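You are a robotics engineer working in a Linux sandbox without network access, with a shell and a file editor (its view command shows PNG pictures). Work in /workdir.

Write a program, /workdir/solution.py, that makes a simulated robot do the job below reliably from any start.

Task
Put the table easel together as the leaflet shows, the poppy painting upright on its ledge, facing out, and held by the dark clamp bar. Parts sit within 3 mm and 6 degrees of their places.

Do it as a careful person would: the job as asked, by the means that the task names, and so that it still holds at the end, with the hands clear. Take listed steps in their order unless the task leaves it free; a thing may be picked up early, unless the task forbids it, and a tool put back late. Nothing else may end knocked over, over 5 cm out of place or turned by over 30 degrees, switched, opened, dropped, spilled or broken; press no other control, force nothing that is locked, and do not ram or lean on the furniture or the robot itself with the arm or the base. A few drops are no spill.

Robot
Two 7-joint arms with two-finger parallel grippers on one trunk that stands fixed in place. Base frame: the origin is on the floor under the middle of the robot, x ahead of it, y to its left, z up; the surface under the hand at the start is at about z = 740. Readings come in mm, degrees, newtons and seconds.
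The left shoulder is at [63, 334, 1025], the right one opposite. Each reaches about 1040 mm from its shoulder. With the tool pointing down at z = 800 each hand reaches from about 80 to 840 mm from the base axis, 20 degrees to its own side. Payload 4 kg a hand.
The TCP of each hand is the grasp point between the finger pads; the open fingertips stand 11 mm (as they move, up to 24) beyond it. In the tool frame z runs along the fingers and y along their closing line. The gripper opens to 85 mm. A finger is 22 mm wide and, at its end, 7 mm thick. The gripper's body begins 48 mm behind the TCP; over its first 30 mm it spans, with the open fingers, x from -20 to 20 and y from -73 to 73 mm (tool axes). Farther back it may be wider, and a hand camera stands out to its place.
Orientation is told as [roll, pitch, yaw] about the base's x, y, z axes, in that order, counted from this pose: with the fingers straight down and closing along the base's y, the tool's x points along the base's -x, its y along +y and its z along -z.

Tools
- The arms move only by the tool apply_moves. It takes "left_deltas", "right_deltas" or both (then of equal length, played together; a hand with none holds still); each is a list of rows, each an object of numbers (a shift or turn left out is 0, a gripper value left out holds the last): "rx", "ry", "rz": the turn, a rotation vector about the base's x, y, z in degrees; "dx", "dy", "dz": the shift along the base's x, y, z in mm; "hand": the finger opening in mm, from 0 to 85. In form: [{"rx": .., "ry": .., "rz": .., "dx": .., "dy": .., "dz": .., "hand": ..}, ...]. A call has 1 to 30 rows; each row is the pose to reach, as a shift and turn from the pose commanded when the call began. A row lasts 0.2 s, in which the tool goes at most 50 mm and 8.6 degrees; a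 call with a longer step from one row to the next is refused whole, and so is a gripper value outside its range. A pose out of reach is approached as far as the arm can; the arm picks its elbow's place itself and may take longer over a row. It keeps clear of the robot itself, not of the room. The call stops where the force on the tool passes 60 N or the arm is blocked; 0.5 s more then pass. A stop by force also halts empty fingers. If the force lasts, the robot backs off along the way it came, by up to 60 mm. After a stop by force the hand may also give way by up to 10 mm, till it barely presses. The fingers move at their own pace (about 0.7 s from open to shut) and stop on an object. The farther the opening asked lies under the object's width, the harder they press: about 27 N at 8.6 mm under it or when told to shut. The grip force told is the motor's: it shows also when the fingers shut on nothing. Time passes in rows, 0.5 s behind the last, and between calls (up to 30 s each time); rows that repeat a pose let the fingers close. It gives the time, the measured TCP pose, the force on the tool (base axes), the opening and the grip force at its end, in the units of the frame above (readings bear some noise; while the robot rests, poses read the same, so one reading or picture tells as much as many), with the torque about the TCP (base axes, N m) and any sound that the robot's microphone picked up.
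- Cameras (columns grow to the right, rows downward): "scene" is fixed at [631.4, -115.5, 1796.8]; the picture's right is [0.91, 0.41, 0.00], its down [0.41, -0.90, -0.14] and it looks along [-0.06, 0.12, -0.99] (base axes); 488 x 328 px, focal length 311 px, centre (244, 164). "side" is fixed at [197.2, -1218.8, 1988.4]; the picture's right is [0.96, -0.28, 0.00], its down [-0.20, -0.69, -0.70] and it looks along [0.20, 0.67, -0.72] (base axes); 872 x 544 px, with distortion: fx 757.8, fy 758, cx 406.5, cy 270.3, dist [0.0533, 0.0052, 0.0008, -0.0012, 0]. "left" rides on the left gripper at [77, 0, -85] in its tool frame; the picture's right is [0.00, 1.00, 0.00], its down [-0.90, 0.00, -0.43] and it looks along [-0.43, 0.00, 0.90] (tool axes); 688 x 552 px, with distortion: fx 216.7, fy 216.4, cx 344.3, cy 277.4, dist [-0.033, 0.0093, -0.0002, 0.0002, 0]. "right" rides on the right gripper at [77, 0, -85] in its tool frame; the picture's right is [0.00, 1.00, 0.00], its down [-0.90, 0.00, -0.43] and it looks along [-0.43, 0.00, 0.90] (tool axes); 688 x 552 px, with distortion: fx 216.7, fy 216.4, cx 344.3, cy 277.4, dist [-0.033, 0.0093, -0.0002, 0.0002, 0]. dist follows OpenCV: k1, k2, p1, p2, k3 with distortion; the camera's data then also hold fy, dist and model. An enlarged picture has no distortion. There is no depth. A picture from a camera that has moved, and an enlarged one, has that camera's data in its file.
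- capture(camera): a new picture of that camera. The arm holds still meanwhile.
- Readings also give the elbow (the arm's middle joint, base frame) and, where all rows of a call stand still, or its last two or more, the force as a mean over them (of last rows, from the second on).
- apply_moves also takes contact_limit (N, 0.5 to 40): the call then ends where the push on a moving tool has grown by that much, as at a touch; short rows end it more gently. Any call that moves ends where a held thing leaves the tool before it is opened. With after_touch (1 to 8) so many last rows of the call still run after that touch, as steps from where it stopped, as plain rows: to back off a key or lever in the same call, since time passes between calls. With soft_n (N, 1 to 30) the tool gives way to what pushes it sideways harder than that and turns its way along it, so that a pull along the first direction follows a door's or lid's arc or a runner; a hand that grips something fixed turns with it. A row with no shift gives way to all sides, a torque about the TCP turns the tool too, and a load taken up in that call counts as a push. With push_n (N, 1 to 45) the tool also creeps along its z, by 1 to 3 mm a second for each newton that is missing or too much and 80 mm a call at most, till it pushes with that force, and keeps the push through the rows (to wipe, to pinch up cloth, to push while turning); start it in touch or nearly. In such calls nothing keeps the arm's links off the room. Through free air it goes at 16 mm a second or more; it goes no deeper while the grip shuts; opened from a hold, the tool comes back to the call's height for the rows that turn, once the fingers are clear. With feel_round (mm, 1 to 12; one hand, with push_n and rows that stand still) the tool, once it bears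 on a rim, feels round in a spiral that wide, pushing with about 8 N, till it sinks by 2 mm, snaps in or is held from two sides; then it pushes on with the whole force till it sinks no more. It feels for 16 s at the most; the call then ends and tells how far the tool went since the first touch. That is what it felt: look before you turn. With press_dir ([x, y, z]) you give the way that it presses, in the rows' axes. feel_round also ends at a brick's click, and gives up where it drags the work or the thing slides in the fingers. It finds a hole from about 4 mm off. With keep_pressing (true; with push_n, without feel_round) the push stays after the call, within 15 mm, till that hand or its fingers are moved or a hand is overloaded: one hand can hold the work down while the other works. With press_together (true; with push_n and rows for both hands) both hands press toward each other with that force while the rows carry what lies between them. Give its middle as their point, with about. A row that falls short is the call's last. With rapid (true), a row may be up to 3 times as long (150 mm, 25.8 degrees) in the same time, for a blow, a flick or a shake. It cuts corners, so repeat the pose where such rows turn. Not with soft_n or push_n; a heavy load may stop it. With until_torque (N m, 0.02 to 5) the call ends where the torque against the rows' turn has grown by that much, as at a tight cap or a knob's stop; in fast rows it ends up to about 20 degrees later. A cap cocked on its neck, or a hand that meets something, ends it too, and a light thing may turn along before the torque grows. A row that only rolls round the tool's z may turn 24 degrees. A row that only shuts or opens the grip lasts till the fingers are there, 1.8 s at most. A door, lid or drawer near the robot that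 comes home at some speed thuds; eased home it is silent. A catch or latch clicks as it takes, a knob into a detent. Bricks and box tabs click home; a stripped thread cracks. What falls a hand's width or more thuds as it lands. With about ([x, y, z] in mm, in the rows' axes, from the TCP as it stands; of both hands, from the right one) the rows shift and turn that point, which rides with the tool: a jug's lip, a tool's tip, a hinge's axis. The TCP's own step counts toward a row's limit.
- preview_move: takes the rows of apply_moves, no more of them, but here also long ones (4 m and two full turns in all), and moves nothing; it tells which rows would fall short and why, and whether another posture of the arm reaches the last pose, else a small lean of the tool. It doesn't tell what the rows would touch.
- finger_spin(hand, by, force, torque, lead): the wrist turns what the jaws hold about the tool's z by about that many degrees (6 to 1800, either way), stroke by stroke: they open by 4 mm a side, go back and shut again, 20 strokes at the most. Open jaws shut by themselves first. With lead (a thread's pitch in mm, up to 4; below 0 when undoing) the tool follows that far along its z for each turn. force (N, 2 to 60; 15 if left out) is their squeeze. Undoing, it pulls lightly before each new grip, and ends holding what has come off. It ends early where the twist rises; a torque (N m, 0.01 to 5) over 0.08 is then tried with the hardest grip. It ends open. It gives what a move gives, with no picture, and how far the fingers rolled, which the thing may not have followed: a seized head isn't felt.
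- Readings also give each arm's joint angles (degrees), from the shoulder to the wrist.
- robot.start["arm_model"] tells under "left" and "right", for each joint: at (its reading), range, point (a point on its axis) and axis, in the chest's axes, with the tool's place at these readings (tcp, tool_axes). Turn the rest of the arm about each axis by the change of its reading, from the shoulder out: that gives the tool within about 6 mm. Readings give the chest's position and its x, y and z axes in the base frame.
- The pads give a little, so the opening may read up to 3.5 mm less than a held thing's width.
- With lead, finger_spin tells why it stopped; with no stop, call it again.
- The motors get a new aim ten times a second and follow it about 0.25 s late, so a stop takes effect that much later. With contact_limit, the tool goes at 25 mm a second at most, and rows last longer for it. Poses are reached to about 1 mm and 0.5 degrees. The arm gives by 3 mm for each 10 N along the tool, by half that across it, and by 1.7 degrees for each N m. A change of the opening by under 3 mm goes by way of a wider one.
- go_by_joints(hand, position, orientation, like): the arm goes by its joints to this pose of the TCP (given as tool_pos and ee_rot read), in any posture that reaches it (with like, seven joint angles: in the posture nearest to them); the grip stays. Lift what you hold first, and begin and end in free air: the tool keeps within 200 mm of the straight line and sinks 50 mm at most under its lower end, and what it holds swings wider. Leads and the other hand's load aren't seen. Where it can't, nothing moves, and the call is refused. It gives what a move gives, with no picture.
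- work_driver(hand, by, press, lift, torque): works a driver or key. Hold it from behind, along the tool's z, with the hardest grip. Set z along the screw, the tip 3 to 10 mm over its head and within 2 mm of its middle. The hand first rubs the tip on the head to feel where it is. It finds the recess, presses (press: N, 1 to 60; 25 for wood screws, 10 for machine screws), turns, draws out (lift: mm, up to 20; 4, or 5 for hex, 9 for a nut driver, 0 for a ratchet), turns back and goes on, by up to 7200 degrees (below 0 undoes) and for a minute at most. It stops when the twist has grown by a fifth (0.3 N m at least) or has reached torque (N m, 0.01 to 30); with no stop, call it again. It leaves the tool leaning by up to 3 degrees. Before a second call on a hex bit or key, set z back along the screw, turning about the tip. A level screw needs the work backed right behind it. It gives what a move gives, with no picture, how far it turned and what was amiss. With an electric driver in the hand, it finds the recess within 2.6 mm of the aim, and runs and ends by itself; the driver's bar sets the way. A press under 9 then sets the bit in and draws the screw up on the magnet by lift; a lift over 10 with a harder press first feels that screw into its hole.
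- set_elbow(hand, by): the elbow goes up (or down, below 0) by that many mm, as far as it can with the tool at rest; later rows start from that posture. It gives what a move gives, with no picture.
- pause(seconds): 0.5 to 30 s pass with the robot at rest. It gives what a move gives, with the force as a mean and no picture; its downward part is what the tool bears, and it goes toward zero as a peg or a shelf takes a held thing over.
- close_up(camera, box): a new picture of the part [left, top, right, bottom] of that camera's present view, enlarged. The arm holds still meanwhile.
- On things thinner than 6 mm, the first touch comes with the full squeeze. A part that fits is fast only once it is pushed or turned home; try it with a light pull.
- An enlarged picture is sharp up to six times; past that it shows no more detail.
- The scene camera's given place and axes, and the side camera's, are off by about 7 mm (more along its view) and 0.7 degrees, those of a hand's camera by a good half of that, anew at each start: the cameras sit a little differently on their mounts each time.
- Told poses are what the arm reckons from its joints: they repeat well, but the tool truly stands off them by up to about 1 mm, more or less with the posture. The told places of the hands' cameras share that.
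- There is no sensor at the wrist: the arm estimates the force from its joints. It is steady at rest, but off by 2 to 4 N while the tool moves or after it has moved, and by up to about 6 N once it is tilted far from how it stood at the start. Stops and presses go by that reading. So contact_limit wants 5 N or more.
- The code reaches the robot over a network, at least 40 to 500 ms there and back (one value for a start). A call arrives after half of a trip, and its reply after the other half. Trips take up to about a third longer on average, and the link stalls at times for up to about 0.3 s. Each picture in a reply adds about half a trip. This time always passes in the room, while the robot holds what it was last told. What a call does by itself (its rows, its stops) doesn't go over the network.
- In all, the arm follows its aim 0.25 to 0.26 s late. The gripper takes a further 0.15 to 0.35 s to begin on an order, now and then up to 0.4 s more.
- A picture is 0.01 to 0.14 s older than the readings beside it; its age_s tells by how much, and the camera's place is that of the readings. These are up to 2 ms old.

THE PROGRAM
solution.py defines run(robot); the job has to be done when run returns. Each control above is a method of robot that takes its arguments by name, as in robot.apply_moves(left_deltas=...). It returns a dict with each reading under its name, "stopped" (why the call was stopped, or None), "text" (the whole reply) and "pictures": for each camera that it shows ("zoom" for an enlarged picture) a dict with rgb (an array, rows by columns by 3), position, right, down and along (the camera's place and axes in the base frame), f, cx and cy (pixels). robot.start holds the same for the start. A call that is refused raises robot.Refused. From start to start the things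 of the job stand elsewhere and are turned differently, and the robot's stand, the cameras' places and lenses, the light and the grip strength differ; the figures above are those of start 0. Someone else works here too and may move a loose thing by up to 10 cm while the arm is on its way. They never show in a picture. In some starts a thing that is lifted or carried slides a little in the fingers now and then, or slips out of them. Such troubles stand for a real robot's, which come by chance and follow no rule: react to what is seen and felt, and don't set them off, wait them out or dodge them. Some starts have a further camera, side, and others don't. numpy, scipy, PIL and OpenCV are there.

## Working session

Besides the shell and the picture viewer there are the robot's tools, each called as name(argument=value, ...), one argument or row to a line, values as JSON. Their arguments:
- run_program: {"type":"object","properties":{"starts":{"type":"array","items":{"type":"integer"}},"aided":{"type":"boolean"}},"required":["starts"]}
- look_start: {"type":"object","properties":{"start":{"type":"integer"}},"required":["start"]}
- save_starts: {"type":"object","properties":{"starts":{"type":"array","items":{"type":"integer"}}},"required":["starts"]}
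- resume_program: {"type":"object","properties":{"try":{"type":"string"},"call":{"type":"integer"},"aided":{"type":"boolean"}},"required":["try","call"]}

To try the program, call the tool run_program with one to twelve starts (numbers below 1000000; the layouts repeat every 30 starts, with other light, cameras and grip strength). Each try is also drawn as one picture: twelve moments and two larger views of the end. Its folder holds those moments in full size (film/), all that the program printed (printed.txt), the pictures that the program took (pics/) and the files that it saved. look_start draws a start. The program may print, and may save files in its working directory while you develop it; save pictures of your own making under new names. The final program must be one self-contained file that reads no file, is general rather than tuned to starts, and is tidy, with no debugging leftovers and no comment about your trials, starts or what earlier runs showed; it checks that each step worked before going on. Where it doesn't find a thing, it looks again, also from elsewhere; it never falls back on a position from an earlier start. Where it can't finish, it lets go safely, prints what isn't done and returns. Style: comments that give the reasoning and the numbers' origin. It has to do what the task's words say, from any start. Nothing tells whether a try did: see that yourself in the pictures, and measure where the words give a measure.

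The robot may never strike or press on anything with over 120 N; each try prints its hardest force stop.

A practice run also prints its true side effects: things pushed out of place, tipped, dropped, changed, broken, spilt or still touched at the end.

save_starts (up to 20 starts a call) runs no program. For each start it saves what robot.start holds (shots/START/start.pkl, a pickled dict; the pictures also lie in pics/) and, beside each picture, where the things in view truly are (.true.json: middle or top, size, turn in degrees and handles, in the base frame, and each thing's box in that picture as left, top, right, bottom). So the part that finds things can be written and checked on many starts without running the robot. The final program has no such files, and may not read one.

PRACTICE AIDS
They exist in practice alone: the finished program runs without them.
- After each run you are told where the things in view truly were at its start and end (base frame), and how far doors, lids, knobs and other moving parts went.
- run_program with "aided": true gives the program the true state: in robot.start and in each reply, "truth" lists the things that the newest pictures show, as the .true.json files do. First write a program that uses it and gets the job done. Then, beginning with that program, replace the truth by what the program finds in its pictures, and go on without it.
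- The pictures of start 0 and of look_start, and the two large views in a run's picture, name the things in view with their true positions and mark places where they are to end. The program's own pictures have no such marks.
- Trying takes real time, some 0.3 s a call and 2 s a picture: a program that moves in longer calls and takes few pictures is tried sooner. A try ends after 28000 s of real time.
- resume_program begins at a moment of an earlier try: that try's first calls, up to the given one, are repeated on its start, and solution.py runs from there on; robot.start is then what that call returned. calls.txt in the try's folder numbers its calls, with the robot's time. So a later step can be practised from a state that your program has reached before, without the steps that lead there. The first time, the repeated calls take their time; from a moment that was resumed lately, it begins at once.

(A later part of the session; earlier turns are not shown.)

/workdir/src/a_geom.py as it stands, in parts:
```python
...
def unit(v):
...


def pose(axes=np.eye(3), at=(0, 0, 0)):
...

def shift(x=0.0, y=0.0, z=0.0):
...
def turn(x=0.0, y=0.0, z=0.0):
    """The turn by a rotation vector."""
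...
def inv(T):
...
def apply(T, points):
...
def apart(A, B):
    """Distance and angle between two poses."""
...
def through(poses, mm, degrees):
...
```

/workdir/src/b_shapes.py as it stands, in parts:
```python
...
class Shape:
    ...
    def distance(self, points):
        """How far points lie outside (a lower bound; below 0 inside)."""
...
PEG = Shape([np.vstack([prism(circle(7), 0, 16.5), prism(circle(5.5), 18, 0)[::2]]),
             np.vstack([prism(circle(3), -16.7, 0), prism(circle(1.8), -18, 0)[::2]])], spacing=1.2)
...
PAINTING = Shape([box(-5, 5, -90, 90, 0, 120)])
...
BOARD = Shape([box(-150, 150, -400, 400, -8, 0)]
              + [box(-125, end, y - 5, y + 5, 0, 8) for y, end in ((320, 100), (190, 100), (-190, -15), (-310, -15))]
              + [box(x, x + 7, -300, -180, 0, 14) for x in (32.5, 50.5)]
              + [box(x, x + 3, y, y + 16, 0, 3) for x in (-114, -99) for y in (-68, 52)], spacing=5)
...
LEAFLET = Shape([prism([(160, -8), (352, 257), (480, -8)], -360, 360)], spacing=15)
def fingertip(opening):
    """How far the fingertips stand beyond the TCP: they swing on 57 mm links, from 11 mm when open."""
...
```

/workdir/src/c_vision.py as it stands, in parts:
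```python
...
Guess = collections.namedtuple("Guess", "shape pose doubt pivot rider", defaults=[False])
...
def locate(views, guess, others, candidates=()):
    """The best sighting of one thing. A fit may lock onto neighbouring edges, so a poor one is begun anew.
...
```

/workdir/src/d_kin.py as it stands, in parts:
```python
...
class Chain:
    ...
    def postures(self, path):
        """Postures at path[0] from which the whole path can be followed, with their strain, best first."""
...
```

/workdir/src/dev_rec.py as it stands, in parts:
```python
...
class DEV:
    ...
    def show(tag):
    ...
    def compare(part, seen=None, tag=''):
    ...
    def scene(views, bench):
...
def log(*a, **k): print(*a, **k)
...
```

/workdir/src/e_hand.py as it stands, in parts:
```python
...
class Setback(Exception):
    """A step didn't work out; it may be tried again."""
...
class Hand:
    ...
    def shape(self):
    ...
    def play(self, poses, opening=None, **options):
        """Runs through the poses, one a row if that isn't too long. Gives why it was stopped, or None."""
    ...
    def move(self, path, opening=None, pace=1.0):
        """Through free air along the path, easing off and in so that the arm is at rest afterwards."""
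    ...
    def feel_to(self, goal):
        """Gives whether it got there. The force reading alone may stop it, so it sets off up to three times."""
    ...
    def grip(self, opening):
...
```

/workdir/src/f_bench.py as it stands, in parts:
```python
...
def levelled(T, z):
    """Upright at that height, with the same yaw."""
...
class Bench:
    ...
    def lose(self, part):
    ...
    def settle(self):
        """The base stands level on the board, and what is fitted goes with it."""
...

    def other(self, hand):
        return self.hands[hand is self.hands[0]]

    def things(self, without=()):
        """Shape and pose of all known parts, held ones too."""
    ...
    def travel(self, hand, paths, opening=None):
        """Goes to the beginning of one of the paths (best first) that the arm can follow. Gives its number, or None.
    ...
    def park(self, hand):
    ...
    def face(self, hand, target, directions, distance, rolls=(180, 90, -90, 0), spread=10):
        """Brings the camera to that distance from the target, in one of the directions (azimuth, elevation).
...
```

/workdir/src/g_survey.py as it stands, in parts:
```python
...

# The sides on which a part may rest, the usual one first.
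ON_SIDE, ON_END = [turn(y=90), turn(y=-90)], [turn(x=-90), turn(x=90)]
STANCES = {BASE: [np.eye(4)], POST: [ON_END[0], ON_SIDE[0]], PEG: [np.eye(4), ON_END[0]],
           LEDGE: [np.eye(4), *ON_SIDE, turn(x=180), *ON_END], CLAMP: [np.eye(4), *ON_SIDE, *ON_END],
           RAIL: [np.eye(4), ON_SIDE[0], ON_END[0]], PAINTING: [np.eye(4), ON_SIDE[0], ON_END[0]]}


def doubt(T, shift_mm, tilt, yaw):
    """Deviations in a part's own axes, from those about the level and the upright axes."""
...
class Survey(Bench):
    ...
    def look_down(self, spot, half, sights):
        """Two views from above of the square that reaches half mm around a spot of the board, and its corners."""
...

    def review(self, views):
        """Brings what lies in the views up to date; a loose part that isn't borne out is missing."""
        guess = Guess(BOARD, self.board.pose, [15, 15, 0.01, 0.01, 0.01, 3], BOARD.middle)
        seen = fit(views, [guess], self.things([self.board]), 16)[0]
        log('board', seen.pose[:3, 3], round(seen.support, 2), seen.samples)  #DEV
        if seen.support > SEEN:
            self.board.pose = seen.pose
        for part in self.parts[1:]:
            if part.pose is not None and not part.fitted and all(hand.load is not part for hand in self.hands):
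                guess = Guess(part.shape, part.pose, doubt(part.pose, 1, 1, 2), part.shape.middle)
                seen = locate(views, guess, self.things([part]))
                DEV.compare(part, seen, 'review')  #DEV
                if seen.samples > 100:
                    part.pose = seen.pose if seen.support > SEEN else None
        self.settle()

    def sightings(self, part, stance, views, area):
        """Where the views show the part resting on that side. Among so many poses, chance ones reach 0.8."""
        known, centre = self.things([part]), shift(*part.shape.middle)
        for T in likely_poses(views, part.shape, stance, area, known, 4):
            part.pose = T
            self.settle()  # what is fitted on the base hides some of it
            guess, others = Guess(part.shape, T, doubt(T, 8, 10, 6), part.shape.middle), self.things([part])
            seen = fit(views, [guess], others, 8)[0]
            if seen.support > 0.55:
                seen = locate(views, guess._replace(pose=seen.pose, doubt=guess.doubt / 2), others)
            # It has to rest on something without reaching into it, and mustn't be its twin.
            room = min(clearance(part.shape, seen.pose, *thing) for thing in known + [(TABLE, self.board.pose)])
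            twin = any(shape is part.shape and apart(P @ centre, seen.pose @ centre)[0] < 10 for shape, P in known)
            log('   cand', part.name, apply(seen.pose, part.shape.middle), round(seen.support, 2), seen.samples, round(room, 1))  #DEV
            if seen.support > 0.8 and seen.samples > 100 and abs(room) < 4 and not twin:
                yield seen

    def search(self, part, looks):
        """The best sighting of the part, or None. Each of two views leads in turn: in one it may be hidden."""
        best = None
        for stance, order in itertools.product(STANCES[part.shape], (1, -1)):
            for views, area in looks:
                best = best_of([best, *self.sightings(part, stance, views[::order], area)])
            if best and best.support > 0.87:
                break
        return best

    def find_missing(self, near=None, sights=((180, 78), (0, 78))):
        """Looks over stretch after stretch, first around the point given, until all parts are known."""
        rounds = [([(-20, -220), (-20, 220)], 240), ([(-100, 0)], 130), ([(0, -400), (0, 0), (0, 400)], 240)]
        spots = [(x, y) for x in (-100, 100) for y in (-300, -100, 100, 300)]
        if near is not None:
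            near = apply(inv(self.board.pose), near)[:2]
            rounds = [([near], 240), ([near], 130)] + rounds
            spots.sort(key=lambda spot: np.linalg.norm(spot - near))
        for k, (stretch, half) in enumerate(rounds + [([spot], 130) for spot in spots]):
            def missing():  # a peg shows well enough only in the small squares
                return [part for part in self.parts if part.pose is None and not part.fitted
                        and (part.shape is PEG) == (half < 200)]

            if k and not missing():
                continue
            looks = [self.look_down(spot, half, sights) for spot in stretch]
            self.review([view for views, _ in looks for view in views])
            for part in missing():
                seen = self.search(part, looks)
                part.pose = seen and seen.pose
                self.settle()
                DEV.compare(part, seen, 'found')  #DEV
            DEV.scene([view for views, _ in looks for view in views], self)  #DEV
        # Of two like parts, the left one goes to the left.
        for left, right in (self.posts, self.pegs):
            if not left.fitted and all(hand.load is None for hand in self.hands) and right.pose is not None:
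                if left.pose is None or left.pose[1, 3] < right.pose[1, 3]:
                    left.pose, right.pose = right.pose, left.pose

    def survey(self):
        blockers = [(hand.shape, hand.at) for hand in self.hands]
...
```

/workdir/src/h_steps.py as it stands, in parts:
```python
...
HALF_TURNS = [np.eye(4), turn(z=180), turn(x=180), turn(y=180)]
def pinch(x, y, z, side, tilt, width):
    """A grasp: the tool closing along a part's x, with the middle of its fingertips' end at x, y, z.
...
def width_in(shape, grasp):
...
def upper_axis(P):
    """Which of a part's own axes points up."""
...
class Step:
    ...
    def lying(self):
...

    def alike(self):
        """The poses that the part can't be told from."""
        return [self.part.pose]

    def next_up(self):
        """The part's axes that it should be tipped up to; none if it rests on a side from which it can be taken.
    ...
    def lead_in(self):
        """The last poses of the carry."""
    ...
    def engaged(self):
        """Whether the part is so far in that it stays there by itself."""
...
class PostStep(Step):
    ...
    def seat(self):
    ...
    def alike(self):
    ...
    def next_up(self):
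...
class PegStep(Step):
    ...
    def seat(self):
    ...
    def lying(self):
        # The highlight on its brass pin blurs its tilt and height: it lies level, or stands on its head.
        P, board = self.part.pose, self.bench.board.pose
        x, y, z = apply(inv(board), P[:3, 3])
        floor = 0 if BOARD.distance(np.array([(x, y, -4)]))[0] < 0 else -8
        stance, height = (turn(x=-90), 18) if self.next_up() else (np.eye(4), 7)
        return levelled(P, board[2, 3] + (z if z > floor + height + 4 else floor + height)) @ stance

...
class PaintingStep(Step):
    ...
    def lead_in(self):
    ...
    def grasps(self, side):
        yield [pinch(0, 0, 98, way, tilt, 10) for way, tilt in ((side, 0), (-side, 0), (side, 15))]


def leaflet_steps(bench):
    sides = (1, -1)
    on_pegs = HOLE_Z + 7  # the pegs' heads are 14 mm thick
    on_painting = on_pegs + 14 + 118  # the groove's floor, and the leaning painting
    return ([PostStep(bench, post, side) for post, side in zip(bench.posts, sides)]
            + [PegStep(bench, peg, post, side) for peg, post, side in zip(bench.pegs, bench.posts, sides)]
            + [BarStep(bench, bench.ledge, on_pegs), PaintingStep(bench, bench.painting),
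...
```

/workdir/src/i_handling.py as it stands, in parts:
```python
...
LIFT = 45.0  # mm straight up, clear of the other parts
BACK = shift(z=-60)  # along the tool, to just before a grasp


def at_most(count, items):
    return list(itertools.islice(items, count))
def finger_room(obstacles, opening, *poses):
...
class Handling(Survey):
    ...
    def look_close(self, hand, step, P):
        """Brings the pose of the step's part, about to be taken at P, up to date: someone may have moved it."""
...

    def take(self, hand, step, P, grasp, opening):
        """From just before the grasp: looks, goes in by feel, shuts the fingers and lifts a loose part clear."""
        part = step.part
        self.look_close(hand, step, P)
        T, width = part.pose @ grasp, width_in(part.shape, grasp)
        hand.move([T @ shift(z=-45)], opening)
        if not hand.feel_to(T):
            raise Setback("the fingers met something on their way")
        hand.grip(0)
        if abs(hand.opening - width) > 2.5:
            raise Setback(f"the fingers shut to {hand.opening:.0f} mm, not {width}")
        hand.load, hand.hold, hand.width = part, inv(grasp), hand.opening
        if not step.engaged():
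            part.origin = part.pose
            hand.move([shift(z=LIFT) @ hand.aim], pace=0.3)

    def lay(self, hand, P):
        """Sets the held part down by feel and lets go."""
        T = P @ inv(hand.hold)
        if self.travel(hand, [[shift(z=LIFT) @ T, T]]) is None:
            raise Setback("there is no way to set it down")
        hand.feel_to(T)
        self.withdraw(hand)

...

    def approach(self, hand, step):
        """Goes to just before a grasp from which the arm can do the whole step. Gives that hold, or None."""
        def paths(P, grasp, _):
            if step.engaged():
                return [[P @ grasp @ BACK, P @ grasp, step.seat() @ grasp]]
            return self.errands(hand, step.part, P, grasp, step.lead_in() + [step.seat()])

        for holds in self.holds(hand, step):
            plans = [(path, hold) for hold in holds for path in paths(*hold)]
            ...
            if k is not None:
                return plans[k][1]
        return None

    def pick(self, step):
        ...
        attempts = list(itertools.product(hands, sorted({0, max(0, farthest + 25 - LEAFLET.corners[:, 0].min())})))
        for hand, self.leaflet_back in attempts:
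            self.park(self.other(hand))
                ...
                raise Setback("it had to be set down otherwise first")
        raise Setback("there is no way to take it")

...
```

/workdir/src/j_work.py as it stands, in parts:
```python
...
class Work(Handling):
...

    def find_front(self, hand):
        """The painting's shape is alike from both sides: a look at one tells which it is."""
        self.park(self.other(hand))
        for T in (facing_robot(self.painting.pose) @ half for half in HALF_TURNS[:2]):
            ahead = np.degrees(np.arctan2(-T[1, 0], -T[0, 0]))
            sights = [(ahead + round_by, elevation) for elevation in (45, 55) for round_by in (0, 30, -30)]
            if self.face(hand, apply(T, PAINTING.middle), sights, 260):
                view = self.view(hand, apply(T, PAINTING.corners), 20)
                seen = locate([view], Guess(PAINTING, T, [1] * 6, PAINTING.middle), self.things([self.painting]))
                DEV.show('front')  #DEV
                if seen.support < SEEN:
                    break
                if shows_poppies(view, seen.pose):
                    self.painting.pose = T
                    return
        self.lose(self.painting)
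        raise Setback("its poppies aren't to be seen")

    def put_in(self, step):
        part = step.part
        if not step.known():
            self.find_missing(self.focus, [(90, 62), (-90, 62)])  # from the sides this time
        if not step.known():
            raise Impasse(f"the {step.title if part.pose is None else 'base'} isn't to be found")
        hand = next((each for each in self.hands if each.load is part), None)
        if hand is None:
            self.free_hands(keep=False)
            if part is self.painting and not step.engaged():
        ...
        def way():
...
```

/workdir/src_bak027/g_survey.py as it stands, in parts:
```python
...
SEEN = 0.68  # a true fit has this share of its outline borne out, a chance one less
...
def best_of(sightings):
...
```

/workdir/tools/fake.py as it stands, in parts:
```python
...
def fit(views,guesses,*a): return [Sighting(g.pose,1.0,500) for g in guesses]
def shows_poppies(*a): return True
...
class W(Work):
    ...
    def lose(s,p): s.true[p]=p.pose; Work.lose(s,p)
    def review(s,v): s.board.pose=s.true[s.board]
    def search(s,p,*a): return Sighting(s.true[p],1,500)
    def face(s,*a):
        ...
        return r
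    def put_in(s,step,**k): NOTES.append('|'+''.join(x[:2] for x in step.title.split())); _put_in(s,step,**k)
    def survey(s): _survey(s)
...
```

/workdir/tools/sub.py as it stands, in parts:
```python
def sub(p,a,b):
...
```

View /workdir/v/a.png

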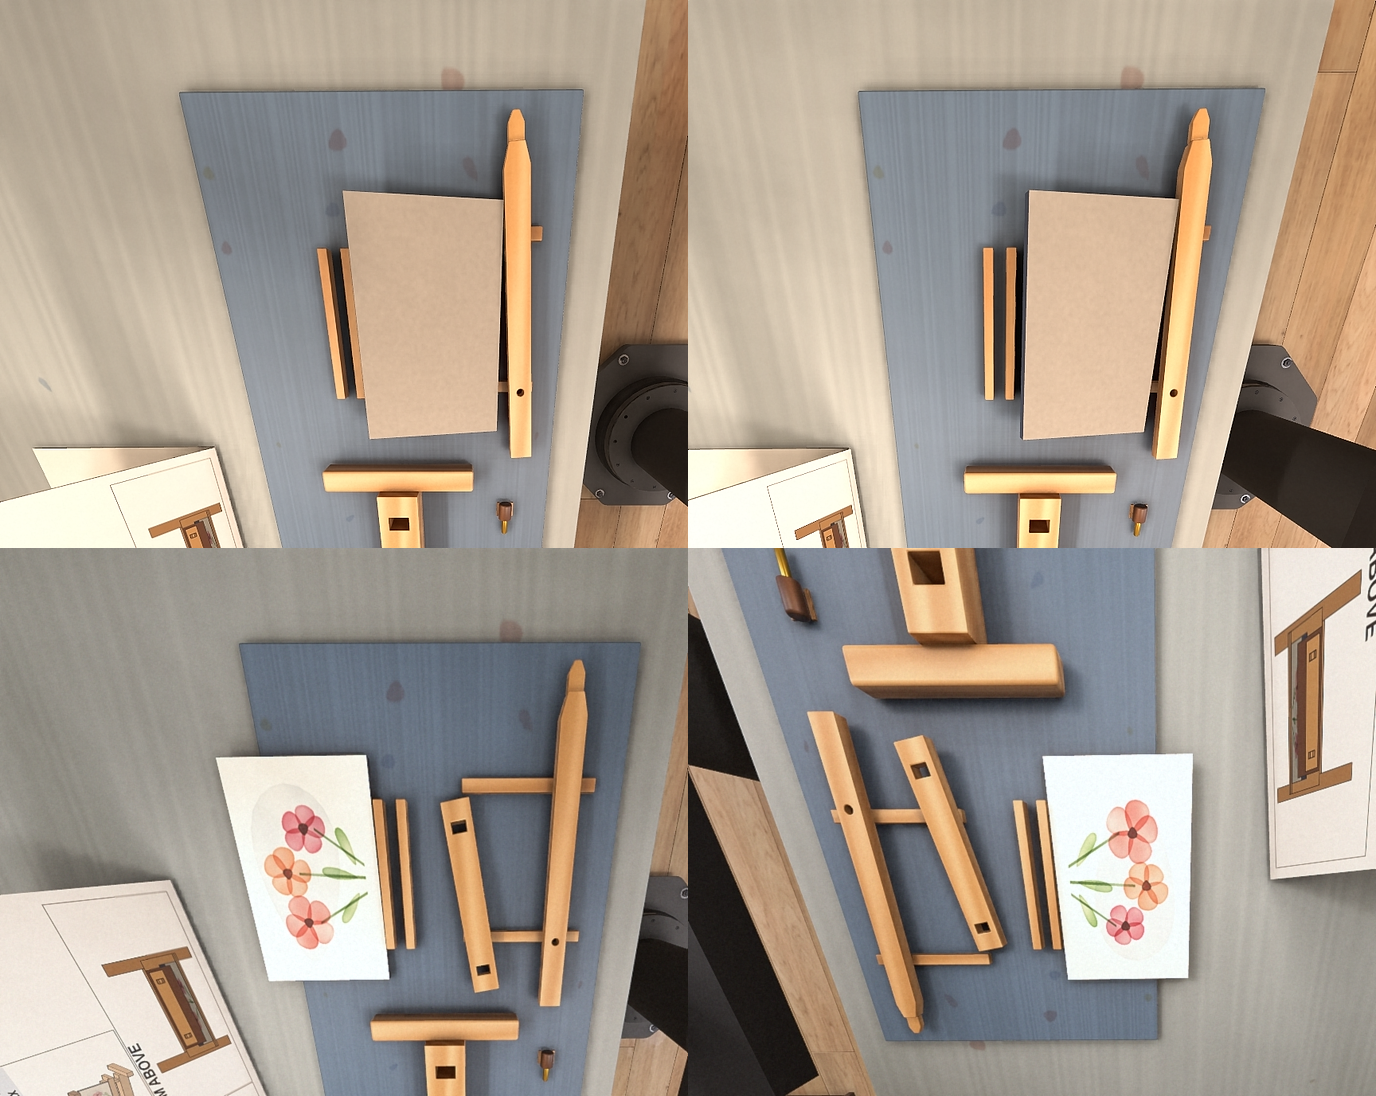

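```bash
cd /workdir && cat > /tmp/e.py <<'EOF'
exec(open('/workdir/tools/sub.py').read())
sub('f_bench.py','''    def other(self, hand):''','''    def floor(self, point):
        """The height of the board, or beside it of the table, under that point."""
        x, y, _ = apply(inv(self.board.pose), point)
        return self.board.pose[2, 3] - 8 * (BOARD.distance(np.array([(x, y, -4)]))[0] > 0)

    def other(self, hand):''')
span('h_steps.py','''        P, board = self.part.pose, self.bench.board.pose''','''    def alike(self):
        return [self.lying()''','''        P = self.part.pose
        stance, height = (turn(x=-90), 18) if self.next_up() else (np.eye(4), 7)
        lowest = self.bench.floor(P[:3, 3]) + height
        return levelled(P, P[2, 3] if P[2, 3] > lowest + 4 else lowest) @ stance

''')
sub('h_steps.py','''(side, 15))]

''','''(side, 15))]

    def edge_grasps(self):
        """Grasps 15 mm over its top or a side edge, for when it has fallen flat; they miss the ledge and the posts."""
        grasps = [pinch(0, y, 105, 1, 0, 10) for y in (0, 35, -35, 82, -82)]
        grasps += [pinch(0, 75 * side, z, side, 90, 10) for z in (60, 80, 40, 100, 112) for side in (1, -1)]
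        return [grasp @ roll for grasp in grasps for roll in HALF_TURNS[:2]]

''')
sub('g_survey.py','''RAIL: [np.eye(4), ON_SIDE[0], ON_END[0]], PAINTING: [np.eye(4), ON_SIDE[0], ON_END[0]]}''',
'''RAIL: [np.eye(4), ON_SIDE[0], ON_END[0]],
           PAINTING: [np.eye(4), ON_SIDE[0], turn(y=65), turn(x=20) @ ON_SIDE[0], turn(y=30), ON_END[0]]}''')
span('g_survey.py','    def review(self','''        for part in self.parts[1:]:''','''    def align_board(self, views):
        guess = Guess(BOARD, self.board.pose, [15, 15, 0.01, 0.01, 0.01, 3], BOARD.middle)
        seen = fit(views, [guess], self.things([self.board]), 16)[0]
        log('board', seen.pose[:3, 3], round(seen.support, 2), seen.samples)  #DEV
        if seen.support > SEEN:
            self.board.pose = seen.pose

    def review(self, views, parts):
        """Brings the loose parts in the views up to date. Gives whether one isn't borne out, and so is missing."""
''')
span('g_survey.py','''        for part in self.parts[1:]:''','    def sightings','''        for part in parts:
            if not part.fitted and all(hand.load is not part for hand in self.hands):
                guess = Guess(part.shape, part.pose, doubt(part.pose, 1, 1, 2), part.shape.middle)
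                seen = locate(views, guess, self.things([part]))
                DEV.compare(part, seen, 'review')  #DEV
                if seen.samples > 100:
                    part.pose = seen.pose if seen.support > SEEN else None
        self.settle()
        return any(part.pose is None for part in parts)

''')
span('g_survey.py','    def search(self','''        # Of two like parts''','''    def search(self, part, looks):
        """Looks for the part on one side after another. Each of two views leads in turn: in one it may be hidden."""
        best = None
        for stance, order in itertools.product(STANCES[part.shape], (1, -1)):
            for views, area in looks:
                best = best_of([best, *self.sightings(part, stance, views[::order], area)])
            if best and best.support > 0.87:
                break
        part.pose = best and best.pose
        self.settle()
        DEV.compare(part, best, 'found')  #DEV

    def missing(self, half):
        """The parts to look for in squares of that size: a peg shows well enough only in the small ones."""
        return [part for part in self.parts
                if part.pose is None and not part.fitted and (part.shape is PEG) == (half == SMALL_SQUARE)]

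    def look_over(self, spots, half, sights):
        looks = [self.look_down(spot, half, sights) for spot in spots]
        views = [view for pair, _ in looks for view in pair]
        known = [part for part in self.parts[1:] if part.pose is not None]
        self.align_board(views)
        for part in self.missing(half):  # first, as it may cover a known one
            self.search(part, looks)
        if self.review(views, known):
            for part in self.missing(half):
                self.search(part, looks)
        DEV.scene(views, self)  #DEV

    def find_missing(self, near=None, sights=((180, 78), (0, 78))):
        """Looks over stretch after stretch, first around the point given, until all parts are known."""
        rounds = [([(-20, -220), (-20, 220)], LARGE_SQUARE), ([(-100, 0)], SMALL_SQUARE),
                  ([(0, -400), (0, 0), (0, 400)], LARGE_SQUARE)]
        grid = [(x, y) for x in (-100, 100) for y in (-300, -100, 100, 300)]
        if near is not None:
            near = apply(inv(self.board.pose), near)[:2]
            rounds = [([near], LARGE_SQUARE), ([near], SMALL_SQUARE)] + rounds
            grid.sort(key=lambda spot: np.linalg.norm(spot - near))
        for k, (spots, half) in enumerate(rounds + [([spot], SMALL_SQUARE) for spot in grid]):
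            if k == 0 or self.missing(half):
                self.look_over(spots, half, sights)
''')
sub('g_survey.py','''
# The sides on which''','''LARGE_SQUARE, SMALL_SQUARE = 240, 130  # mm from a searched square's middle to its sides

# The sides on which''')
sub('g_survey.py','''            # It has to rest on something without reaching into it, and mustn't be its twin.
''','''            # It has to rest on something without reaching into it, and be neither its twin nor its printed likeness.
''')
sub('g_survey.py','''            log('   cand''','''            middle = apply(inv(self.board.pose) @ seen.pose, part.shape.middle)
            printed = middle[2] > 25 and LEAFLET.distance(middle[None])[0] < 0
            log('   cand''')
sub('g_survey.py','abs(room) < 4 and not twin:','abs(room) < 4 and not twin and not printed:')

sub('i_handling.py','''    def approach(self''','''    def scoop_path(self, obstacles, P, grasp):
        """The tool's path that swings a flat painting at P up into that grasp, and how far under it gets; or None.

        Sloping by 35 degrees, the lower fingertip is 6 mm high: it fits under an edge that a batten, or the
        board's rim, lifts by 8 mm. At 60 degrees the opposite edge no longer skids, and the fingers can go on.
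        """
        T = P @ grasp
        edge, span = apply(T, (0, 0, fingertip(10) - 15)) - 5 * Z, np.ptp(PAINTING.corners @ grasp[:3, 2])
        inward, closing = unit(T[:3, 2] * (1, 1, 0)), Z * np.sign(T[2, 1])

        def tool(tip, slope):
            axes = turn(*slope * np.cross(Z, inward)) @ pose(np.c_[np.cross(closing, inward), closing, inward])
            return shift(*tip) @ axes @ shift(0, closing[2] * SCOOP_OPENING / 2, -fingertip(SCOOP_OPENING))

        height = edge[2] - self.floor(edge + span * inward)
        hinge = edge + np.sqrt(max(0, span ** 2 - height ** 2)) * inward - height * Z
        for under in np.arange(4, -1, -0.5):
            tip = edge + 9 * inward - under * Z  # some mm too far, so that the edge surely bears on the pad
            if finger_room(obstacles, SCOOP_OPENING, tool(tip, 35), tool(tip - 20 * inward, 35)) > -0.5:
                path = [tool(tip - 20 * inward + mm * Z, 35) for mm in (LIFT, 2)] + [tool(tip - 14 * inward, 35)]
                at_first = np.degrees(np.arctan2(height, (hinge - edge) @ inward))
                for t in np.linspace(0, 1, 13):
                    arm = apply(turn(*t * (60 - at_first) * np.cross(Z, inward)), tip - hinge)
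                    path.append(tool(hinge + arm - 8 * t * unit(arm), max(35, at_first + t * (60 - at_first))))
                if finger_room(obstacles, SCOOP_OPENING, path[0], *path[4:]) > 2:
                    return path + [path[-1] @ shift(z=9)], under
        return None

    def scoop(self, hand, step):
        """Takes up the painting if it has fallen flat. Gives whether it did."""
        part, plans = step.part, []
        if part is not self.painting or not upper_axis(part.pose) @ X:
            return False
        obstacles = self.obstacles(hand, [part])
        for grasp in step.edge_grasps():
            path, under = self.scoop_path(obstacles, part.pose, grasp) or (None, None)
            if path and finger_room(obstacles, 20, step.seat() @ grasp) > 0.3:
                errands = self.errands(hand, part, path[-1] @ inv(grasp), grasp, step.lead_in() + [step.seat()])
                plans += [(under, path + errand[1:], path, grasp) for errand in errands]
        plans.sort(key=lambda plan: -plan[0])
        plans = [plan for plan in plans if len(hand.chain.postures(plan[1])[0])]
        k = self.travel(hand, [plan[1] for plan in plans], SCOOP_OPENING)
        log('scoop', len(plans), k, k is not None and (plans[k][0], plans[k][3][:3, 3]))  #DEV
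        if k is None:
            return False
        _, _, path, grasp = plans[k]
        if not hand.feel_to(path[1]) or hand.play(through(path[1:], 4, 2)):
            raise Setback("the fingers met something on their way")
        self.seize(hand, step, grasp)
        return True

    def approach(self''')
span('i_handling.py','    def take(self','    def lay(self','''    def seize(self, hand, step, grasp):
        """Shuts the fingers on the step's part, and lifts it clear if it is loose."""
        part, width = step.part, width_in(step.part.shape, grasp)
        hand.grip(0)
        if abs(hand.opening - width) > 2.5:
            raise Setback(f"the fingers shut to {hand.opening:.0f} mm, not {width}")
        hand.load, hand.hold, hand.width = part, inv(grasp), hand.opening
        if not step.engaged():
            part.origin = hand.aim @ hand.hold
            hand.move([shift(z=LIFT) @ hand.aim], pace=0.3)

    def take(self, hand, step, P, grasp, opening):
        """From just before the grasp: looks, goes in by feel and takes hold."""
        self.look_close(hand, step, P)
        T = step.part.pose @ grasp
        hand.move([T @ shift(z=-45)], opening)
        if not hand.feel_to(T):
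            raise Setback("the fingers met something on their way")
        self.seize(hand, step, grasp)

''')
span('i_handling.py','''        for hand, self.leaflet_back in attempts:''','''        raise Setback("there is no way to take it")''','''        for means in [self.fetch] if step.engaged() else [self.fetch, self.scoop, self.set_aside]:
            for hand, self.leaflet_back in attempts:
                self.park(self.other(hand))
                if means(hand, step):
                    if hand.load:
                        return hand
                    raise Setback("it had to be set down otherwise first")
''')
sub('i_handling.py','''    def approach(self, hand, step):
        """Goes to just before a grasp from which the arm can do the whole step. Gives that hold, or None."""''','''    def fetch(self, hand, step):
        """Takes the step's part by a grasp with which the arm can do the whole step. Gives whether it did."""''')
sub('i_handling.py','''                return plans[k][1]
        return None''','''                self.take(hand, step, *plans[k][1])
                return True
        return False''')
sub('i_handling.py','''to just before a grasp

''','''to just before a grasp
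SCOOP_OPENING = 26  # mm: the upper fingertip passes 7 mm over a flat painting

''')
span('j_work.py','    def find_front','    def put_in','''    def find_front(self, hand):
        """The painting's shape is alike in four poses: a look at its face tells which it is in.

        Face down, it is taken to have fallen from upright by the shortest way.
        """
        middle = shift(*PAINTING.middle)
        poses = [self.painting.pose @ middle @ half @ inv(middle) for half in HALF_TURNS]
        for P in sorted(poses, key=lambda P: (P[2, 0] > 0.5, apart(P, self.base.pose)[1])):
            if P[2, 0] > 0.5:
                self.painting.pose = P
                return
            ahead = 180 if P[2, 0] < -0.9 else np.degrees(np.arctan2(-P[1, 0], -P[0, 0]))
            sights = [(ahead + round_by, elevation) for elevation in (45, 55, 70) for round_by in (0, 30, -30)]
            if self.face(hand, apply(P, PAINTING.middle), sights, 260):
                view = self.view(hand, apply(P, PAINTING.corners), 20)
                seen = locate([view], Guess(PAINTING, P, [1] * 6, PAINTING.middle), self.things([self.painting]))
                DEV.show('front')  #DEV
                DEV.compare(self.painting, seen, 'front')  #DEV
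                if seen.support < SEEN:
                    break
                if shows_poppies(view, seen.pose):
                    self.painting.pose = seen.pose
                    return
        self.lose(self.painting)
        raise Setback("its poppies aren't to be seen")

''')
EOF
python3 /tmp/e.py; sed -i 's/    def review(s,v): s.board.pose=s.true\[s.board\]/    def align_board(s,v): s.board.pose=s.true[s.board]\n    def review(s,*a): return False/; s/    def search(s,p,\*a): return Sighting(s.true\[p\],1,500)/    def search(s,p,*a): p.pose=s.true[p]/' tools/fake.py
cat > /tmp/tw3.py <<'EOF'
mid=shift(*-PAINTING.middle)
flat=E@shift(115,-239,5)@turn(y=90)@mid if n<30 else E@shift(-38,-240,27)@turn(y=-103)@mid
def ff(s,h,_f=Work.find_front,flat=flat):
    s.painting.pose=flat
W.find_front=ff
EOF
export OMP_NUM_THREADS=1; (TWEAK="$(cat /tmp/tw3.py)" timeout 560 python3 tools/fake.py 19 16 21 > /tmp/f1.txt 2>&1 & TWEAK="$(cat /tmp/tw3.py)" timeout 560 python3 tools/fake.py 49 46 45 > /tmp/f2.txt 2>&1; wait); cat /tmp/f1.txt /tmp/f2.txt | uniq -c | cut -c1-300
```

```text
     10 The painting: there is no way to take it.
      1 19 FAIL 10 tries at the painting came to nothing t=428 calls=141 strain=4.8 cpu=119 |lepo |ripo |lepe |ripe |le |pa NOFACE |pa NOFACE |pa NOFACE |pa NOFACE |pa NOFACE |pa NOFACE |pa NOFACE |pa NOFACE |pa NOFACE |pa
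     10 The painting: the fingers shut to 0 mm, not 10.
      1 16 FAIL 10 tries at the painting came to nothing t=811 calls=222 strain=12.9 cpu=81 |lepo |ripo gbj |lepe gbj gbj |ripe gbj |le |pa gbj |pa gbj |pa gbj |pa gbj |pa gbj |pa gbj |pa gbj |pa gbj |pa gbj |pa gbj
     10 The painting: the fingers shut to 0 mm, not 10.
      1 21 FAIL 10 tries at the painting came to nothing t=786 calls=218 strain=16.9 cpu=91 |lepo |ripo gbj |lepe gbj |ripe |le |pa gbj |pa gbj |pa gbj |pa gbj |pa gbj |pa gbj |pa gbj |pa gbj |pa gbj |pa gbj
     10 The painting: the fingers shut to 0 mm, not 10.
      1 49 FAIL 10 tries at the painting came to nothing t=715 calls=221 strain=4.8 cpu=99 |lepo |ripo |lepe |ripe |le |pa |pa |pa |pa |pa |pa |pa |pa |pa |pa
     10 The painting: the fingers shut to 0 mm, not 10.
      1 46 FAIL 10 tries at the painting came to nothing t=774 calls=222 strain=12.5 cpu=93 |lepo |ripo gbj |lepe gbj gbj |ripe gbj |le |pa |pa |pa |pa |pa |pa |pa gbj |pa SHORT |pa gbj |pa
      1 The left post: it had to be set down otherwise first.
     10 The painting: the fingers shut to 0 mm, not 10.
      1 45 FAIL 10 tries at the painting came to nothing t=758 calls=233 strain=10.5 cpu=101 |lepo A |lepo gbj |ripo |lepe |ripe |le |pa |pa |pa |pa |pa |pa |pa |pa |pa |pa gbj
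```

```bash
cd /workdir && ls && wc -l src/*.py && cat tools/build.py && cat tools/f.sh
```

```text
pics
runs
shots
solution.py
src
src_bak026
src_bak027
src_bak030
start0
tools
v
    86 src/a_geom.py
   151 src/b_shapes.py
   315 src/c_vision.py
    89 src/d_kin.py
    89 src/dev_rec.py
   161 src/e_hand.py
   185 src/f_bench.py
   177 src/g_survey.py
   276 src/h_steps.py
   264 src/i_handling.py
   319 src/j_work.py
    78 src/probe_lib.py
  2190 total
import sys,glob,re,os
# [STOP=title] build.py [final | dev [run call]]
src=''.join(open(f).read() for f in sorted(glob.glob('/workdir/src/[a-z]_*.py')))
if len(sys.argv)>1 and sys.argv[1]=='final':
    src=''.join(l for l in src.splitlines(True) if '#DEV' not in l).rstrip()+'\n'
else:
    res=(glob.glob(f'/workdir/runs/{sys.argv[2]}*')[0],int(sys.argv[3])) if len(sys.argv)>3 else None
    if os.environ.get('EXTRA'): src+=open(os.environ['EXTRA']).read()
    src+=f'\nRESUME={res!r}\nSTOP={os.environ.get("STOP")!r}\n'+open('/workdir/src/dev_rec.py').read()
if __name__=='__main__':
    compile(src,'solution.py','exec'); open('/workdir/solution.py','w').write(src)
#!/bin/bash
sed 's/J \[[^]]*\]//; s/; the commanded.*//; s/np.float64//g; s/array//g; s/np\.//g; s/  */ /g' | cut -c1-${1:-180}
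```

```bash
cd /workdir && cat src/i_handling.py
```

```text
# ---------------------------------------------------------------------------
# Taking parts up and setting them down
# ---------------------------------------------------------------------------

LIFT = 45.0  # mm straight up, clear of the other parts
BACK = shift(z=-60)  # along the tool, to just before a grasp
SCOOP_OPENING = 26  # mm: the upper fingertip passes 7 mm over a flat painting


def at_most(count, items):
    return list(itertools.islice(items, count))


def finger_room(obstacles, opening, *poses):
    return min(room([(hand_shape(opening), np.eye(4))], T, obstacles, 5) for T in poses)


def way_in(obstacles, T, width):
    """The widest opening with which the fingers get round a part to the pose T, and their room; or None."""
    shut = finger_room(obstacles, width, T)
    for spare in (14, 9, 5) if shut > 0.5 else ():
        opened = finger_room(obstacles, width + spare, T, T @ shift(z=-20))
        if opened > 0.5:
            return width + spare, min(shut, opened)
    return None


def roomy_opening(obstacles, shape, P, grasp):
    """The opening for that grasp on a part at P, if the hand can also draw back and lift there; else None."""
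    opening, _ = way_in(obstacles, P @ grasp, width_in(shape, grasp)) or (None, None)
    if opening and finger_room(obstacles, opening, P @ grasp @ BACK, shift(z=LIFT) @ P @ grasp) > 4:
        return opening
    return None


class Handling(Survey):
    def nearer_hand(self, step):
        return self.hands[int((step.side or (inv(self.base.pose) @ step.part.pose)[1, 3]) > 0)]

    def holds(self, hand, step):
        """Lists of ways to take the step's part that are clear here and on the way in: its pose, grasp, opening."""
        part = step.part
        obstacles = self.obstacles(hand, [part])
        poses = [part.pose] if step.engaged() else step.alike()
        for grasps in step.grasps(hand.side):
            options = []
            for (rank, grasp), P in itertools.product(enumerate(grasps), poses):
                width = width_in(part.shape, grasp)
                entry = (P @ grasp)[2, 2] < -0.55 and way_in(obstacles, P @ grasp, width)
                if entry:
                    way = [step.short_of_seat(mm) @ grasp for mm in np.linspace(0, step.depth + step.hover, 4)]
                    there = min(finger_room(obstacles, width, *way), finger_room(obstacles, width + 10, way[0]))
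                    opening, here = entry
                    if there > 0.3:
                        options.append((min(here, 2) + there / 2 + opening / 6 - rank / 10, P, grasp, opening))
            if options:
                yield [option[1:] for option in sorted(options, key=lambda option: -option[0])[:5]]

    def look_close(self, hand, step, P):
        """Brings the pose of the step's part, about to be taken at P, up to date: someone may have moved it."""
        part = step.part
        views = [self.view(hand, apply(P, part.shape.corners), 15)]
        seen = locate(views, Guess(part.shape, P, doubt(P, 0.7, 0.5, 2), part.shape.middle), self.things([part]))
        DEV.show('pick')  #DEV
        DEV.compare(part, seen, 'pick')  #DEV
        if seen.support < SEEN:
            self.lose(part)
            raise Setback("it no longer lies where it was seen")
        part.pose = seen.pose
        if not step.engaged() and not step.next_up():
            part.pose = min([step.lying(), *step.alike()], key=lambda Q: sum(apart(P, Q)))

    def seize(self, hand, step, grasp):
        """Shuts the fingers on the step's part, and lifts it clear if it is loose."""
        part, width = step.part, width_in(step.part.shape, grasp)
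        hand.grip(0)
        if abs(hand.opening - width) > 2.5:
            raise Setback(f"the fingers shut to {hand.opening:.0f} mm, not {width}")
        hand.load, hand.hold, hand.width = part, inv(grasp), hand.opening
        if not step.engaged():
            part.origin = hand.aim @ hand.hold
            hand.move([shift(z=LIFT) @ hand.aim], pace=0.3)

    def take(self, hand, step, P, grasp, opening):
        """From just before the grasp: looks, goes in by feel and takes hold."""
        self.look_close(hand, step, P)
        T = step.part.pose @ grasp
        hand.move([T @ shift(z=-45)], opening)
        if not hand.feel_to(T):
            raise Setback("the fingers met something on their way")
        self.seize(hand, step, grasp)

    def lay(self, hand, P):
        """Sets the held part down by feel and lets go."""
        T = P @ inv(hand.hold)
        if self.travel(hand, [[shift(z=LIFT) @ T, T]]) is None:
            raise Setback("there is no way to set it down")
        hand.feel_to(T)
        self.withdraw(hand)

    def free_places(self, shape, P, up, obstacles):
        """Where a part at P could rest with that axis up: close by on what bears it now, else anywhere on the board."""
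        if upper_axis(P) @ up:
            for mm, angle in [(0, 0), *itertools.product((12, 20, 35), range(0, 360, 45))]:
                Q = shift(*apply(turn(z=angle), mm * X)) @ P
                if 0.5 < room([(shape, Q)], shift(z=3), obstacles) < 6:
                    yield Q
        flat = turn(*onto(P[:3, :3] @ up, Z)) @ pose(P[:3, :3]) @ shift(*-shape.middle)
        height = -apply(flat, shape.corners)[:, 2].min()
        spots = apply(self.board.pose, [(x, y, height) for x in range(-120, 121, 30) for y in range(-360, 361, 30)])
        margins = box(-7, 7, -7, 7, 2, 2)[::2]
        for spot in sorted(spots, key=lambda spot: np.linalg.norm(spot - apply(P, shape.middle))):
            Q = shift(*spot) @ flat
            raised = apply(shift(z=8) @ inv(self.board.pose) @ Q, shape.cloud)
            borne = raised[BOARD.distance(raised) < 0.5]
            if len(borne) and np.ptp(borne[:, 1]) > 100:  # it bridges two battens
                Q = shift(z=8) @ Q
            if all(room([(shape, Q)], shift(*margin), obstacles) > 1.5 for margin in margins):
                yield Q

    def passing_holds(self, hand, step, new_up):
        """A few clear grasps, each with its opening, by which the step's part can be set down with that axis up."""
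        shape, P, obstacles = step.part.shape, step.lying(), self.obstacles(hand, [step.part])
        holds = ((grasp, roomy_opening(obstacles, shape, P, grasp)) for grasp in passing_grasps(shape, upper_axis(P), new_up))
        return at_most(3, (hold for hold in holds if hold[1]))

    def handy(self, hand, step, P):
        """Whether the hand could go on with the step's part if that lay at P, or 4 mm short of there."""
        part, now = step.part, step.part.pose
        part.pose = shift(*4 * unit((now - P)[:2, 3])) @ P
        paths = [[P @ grasp @ BACK, P @ grasp, shift(z=2 * LIFT) @ P @ grasp] for new_up in step.next_up()
                 for grasp, _ in self.passing_holds(hand, step, new_up)]
        paths += [swing(Q @ grasp, step.seat() @ grasp, long_way)
                  for Q, grasp, _ in next(self.holds(hand, step), [])[:2] for long_way in (False, True)]
        part.pose = now
        return any((hand.chain.postures(path)[1] < EASY).any() for path in paths)

    def errands(self, hand, part, P, grasp, goals):
        """The tool's clear paths, either way round, to take a part at P and bring it through the goal poses."""
        T, way = P @ grasp, [Q @ grasp for Q in goals]
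        movers = [(hand_shape(width_in(part.shape, grasp)), np.eye(4)), (part.shape, inv(grasp))]
        for long_way in (False, True):
            carry = self.route(hand, movers, shift(z=LIFT) @ T, way[0], self.obstacles(hand, [part]), long_way)
            if carry:
                yield [T @ BACK, T, *carry, *way, way[-1] @ BACK]

    def set_aside(self, hand, step):
        """Shifts, turns or tips the step's part, held wherever it is free, for a proper grasp. Gives whether it did."""
        part, shape, start = step.part, step.part.shape, step.lying()
        obstacles, middle = self.obstacles(hand, [part]), shift(*apply(start, shape.middle))
        # Tipped and turned by half a turn, the part needs only a roll of the wrist.
        yaws = (180, 90, -90, 0) if step.next_up() else (0, 180, 90, -90)
        for yaw, new_up in itertools.product(yaws, step.next_up() or [upper_axis(start)]):
            holds = self.passing_holds(hand, step, new_up)
            if not holds:
                continue
            places = self.free_places(shape, middle @ turn(z=yaw) @ inv(middle) @ start, new_up, obstacles)
            options = ((P, [hold for hold in holds if roomy_opening(obstacles, shape, P, hold[0])])
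                       for P in at_most(40, places) if sum(apart(start, P)) > 10)
            options = at_most(3, ((P, usable) for P, usable in options if usable and self.handy(hand, step, P)))
            plans = [(path, P, *hold) for P, usable in options for hold in usable
                     for path in self.errands(hand, part, start, hold[0], [shift(z=LIFT) @ P, P])]
            k = self.travel(hand, [plan[0] for plan in plans], holds[0][1])
            log('aside', new_up, yaw, len(holds), len(options), k, k is not None and gap(start, plans[k][1]))  #DEV
            if k is not None:
                _, P, *hold = plans[k]
                self.take(hand, step, start, *hold)
                self.lay(hand, P)
                return True
        return False

    def scoop_path(self, obstacles, P, grasp):
        """The tool's path that swings a flat painting at P up into that grasp, and how far under it gets; or None.

        Sloping by 35 degrees, the lower fingertip is 6 mm high: it fits under an edge that a batten, or the
        board's rim, lifts by 8 mm. At 60 degrees the opposite edge no longer skids, and the fingers can go on.
        """
        T = P @ grasp
        edge, span = apply(T, (0, 0, fingertip(10) - 15)) - 5 * Z, np.ptp(PAINTING.corners @ grasp[:3, 2])
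        inward, closing = unit(T[:3, 2] * (1, 1, 0)), Z * np.sign(T[2, 1])

        def tool(tip, slope):
            axes = turn(*slope * np.cross(Z, inward)) @ pose(np.c_[np.cross(closing, inward), closing, inward])
            return shift(*tip) @ axes @ shift(0, closing[2] * SCOOP_OPENING / 2, -fingertip(SCOOP_OPENING))

        height = edge[2] - self.floor(edge + span * inward)
        hinge = edge + np.sqrt(max(0, span ** 2 - height ** 2)) * inward - height * Z
        for under in np.arange(4, -1, -0.5):
            tip = edge + 9 * inward - under * Z  # some mm too far, so that the edge surely bears on the pad
            if finger_room(obstacles, SCOOP_OPENING, tool(tip, 35), tool(tip - 20 * inward, 35)) > -0.5:
                path = [tool(tip - 20 * inward + mm * Z, 35) for mm in (LIFT, 2)] + [tool(tip - 14 * inward, 35)]
                at_first = np.degrees(np.arctan2(height, (hinge - edge) @ inward))
                for t in np.linspace(0, 1, 13):
                    arm = apply(turn(*t * (60 - at_first) * np.cross(Z, inward)), tip - hinge)
                    path.append(tool(hinge + arm - 8 * t * unit(arm), max(35, at_first + t * (60 - at_first))))
                if finger_room(obstacles, SCOOP_OPENING, path[0], *path[4:]) > 2:
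                    return path + [path[-1] @ shift(z=9)], under
        return None

    def scoop(self, hand, step):
        """Takes up the painting if it has fallen flat. Gives whether it did."""
        part, plans = step.part, []
        if part is not self.painting or not upper_axis(part.pose) @ X:
            return False
        obstacles = self.obstacles(hand, [part])
        for grasp in step.edge_grasps():
            path, under = self.scoop_path(obstacles, part.pose, grasp) or (None, None)
            if path and finger_room(obstacles, 20, step.seat() @ grasp) > 0.3:
                errands = self.errands(hand, part, path[-1] @ inv(grasp), grasp, step.lead_in() + [step.seat()])
                plans += [(under, path + errand[1:], path, grasp) for errand in errands]
        plans.sort(key=lambda plan: -plan[0])
        plans = [plan for plan in plans if len(hand.chain.postures(plan[1])[0])]
        k = self.travel(hand, [plan[1] for plan in plans], SCOOP_OPENING)
        log('scoop', len(plans), k, k is not None and (plans[k][0], plans[k][3][:3, 3]))  #DEV
        if k is None:
            return False
        _, _, path, grasp = plans[k]
        if not hand.feel_to(path[1]) or hand.play(through(path[1:], 4, 2)):
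            raise Setback("the fingers met something on their way")
        self.seize(hand, step, grasp)
        return True

    def fetch(self, hand, step):
        """Takes the step's part by a grasp with which the arm can do the whole step. Gives whether it did."""
        def paths(P, grasp, _):
            if step.engaged():
                return [[P @ grasp @ BACK, P @ grasp, step.seat() @ grasp]]
            return self.errands(hand, step.part, P, grasp, step.lead_in() + [step.seat()])

        for holds in self.holds(hand, step):
            plans = [(path, hold) for hold in holds for path in paths(*hold)]
            k = self.travel(hand, [path for path, _ in plans], holds[0][2])
            log('grasp', step.title, len(holds), len(plans), k)  #DEV
            if k is not None:
                self.take(hand, step, *plans[k][1])
                return True
        return False

    def pick(self, step):
        """Takes the step's part with the nearer hand, or else the other. Gives the hand that has it."""
        nearer = self.nearer_hand(step)
        hands = [nearer] if step.side else [nearer, self.other(nearer)]
        # The leaflet's room is a cautious guess, but where the part lies it can't be.
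        farthest = apply(inv(self.board.pose) @ step.part.pose, step.part.shape.corners)[:, 0].max()
        attempts = list(itertools.product(hands, sorted({0, max(0, farthest + 25 - LEAFLET.corners[:, 0].min())})))
        for means in [self.fetch] if step.engaged() else [self.fetch, self.scoop, self.set_aside]:
            for hand, self.leaflet_back in attempts:
                self.park(self.other(hand))
                if means(hand, step):
                    if hand.load:
                        return hand
                    raise Setback("it had to be set down otherwise first")
        raise Setback("there is no way to take it")

    def withdraw(self, hand):
        """Lets go of what the fingers are shut on, and backs away if their tips are near anything."""
        hand.load = None
        if hand.reading("gripper_force") > 5 or hand.opening < 3:
            hand.grip(min(85, hand.opening + 10))
        tips = Shape([box(-11, 11, -hand.opening / 2 - 7, hand.opening / 2 + 7, -20, 5)], spacing=5)
        if room([(tips, np.eye(4))], hand.pads, self.obstacles(hand)) < 20:
            hand.move([hand.aim @ BACK], pace=0.4)
```

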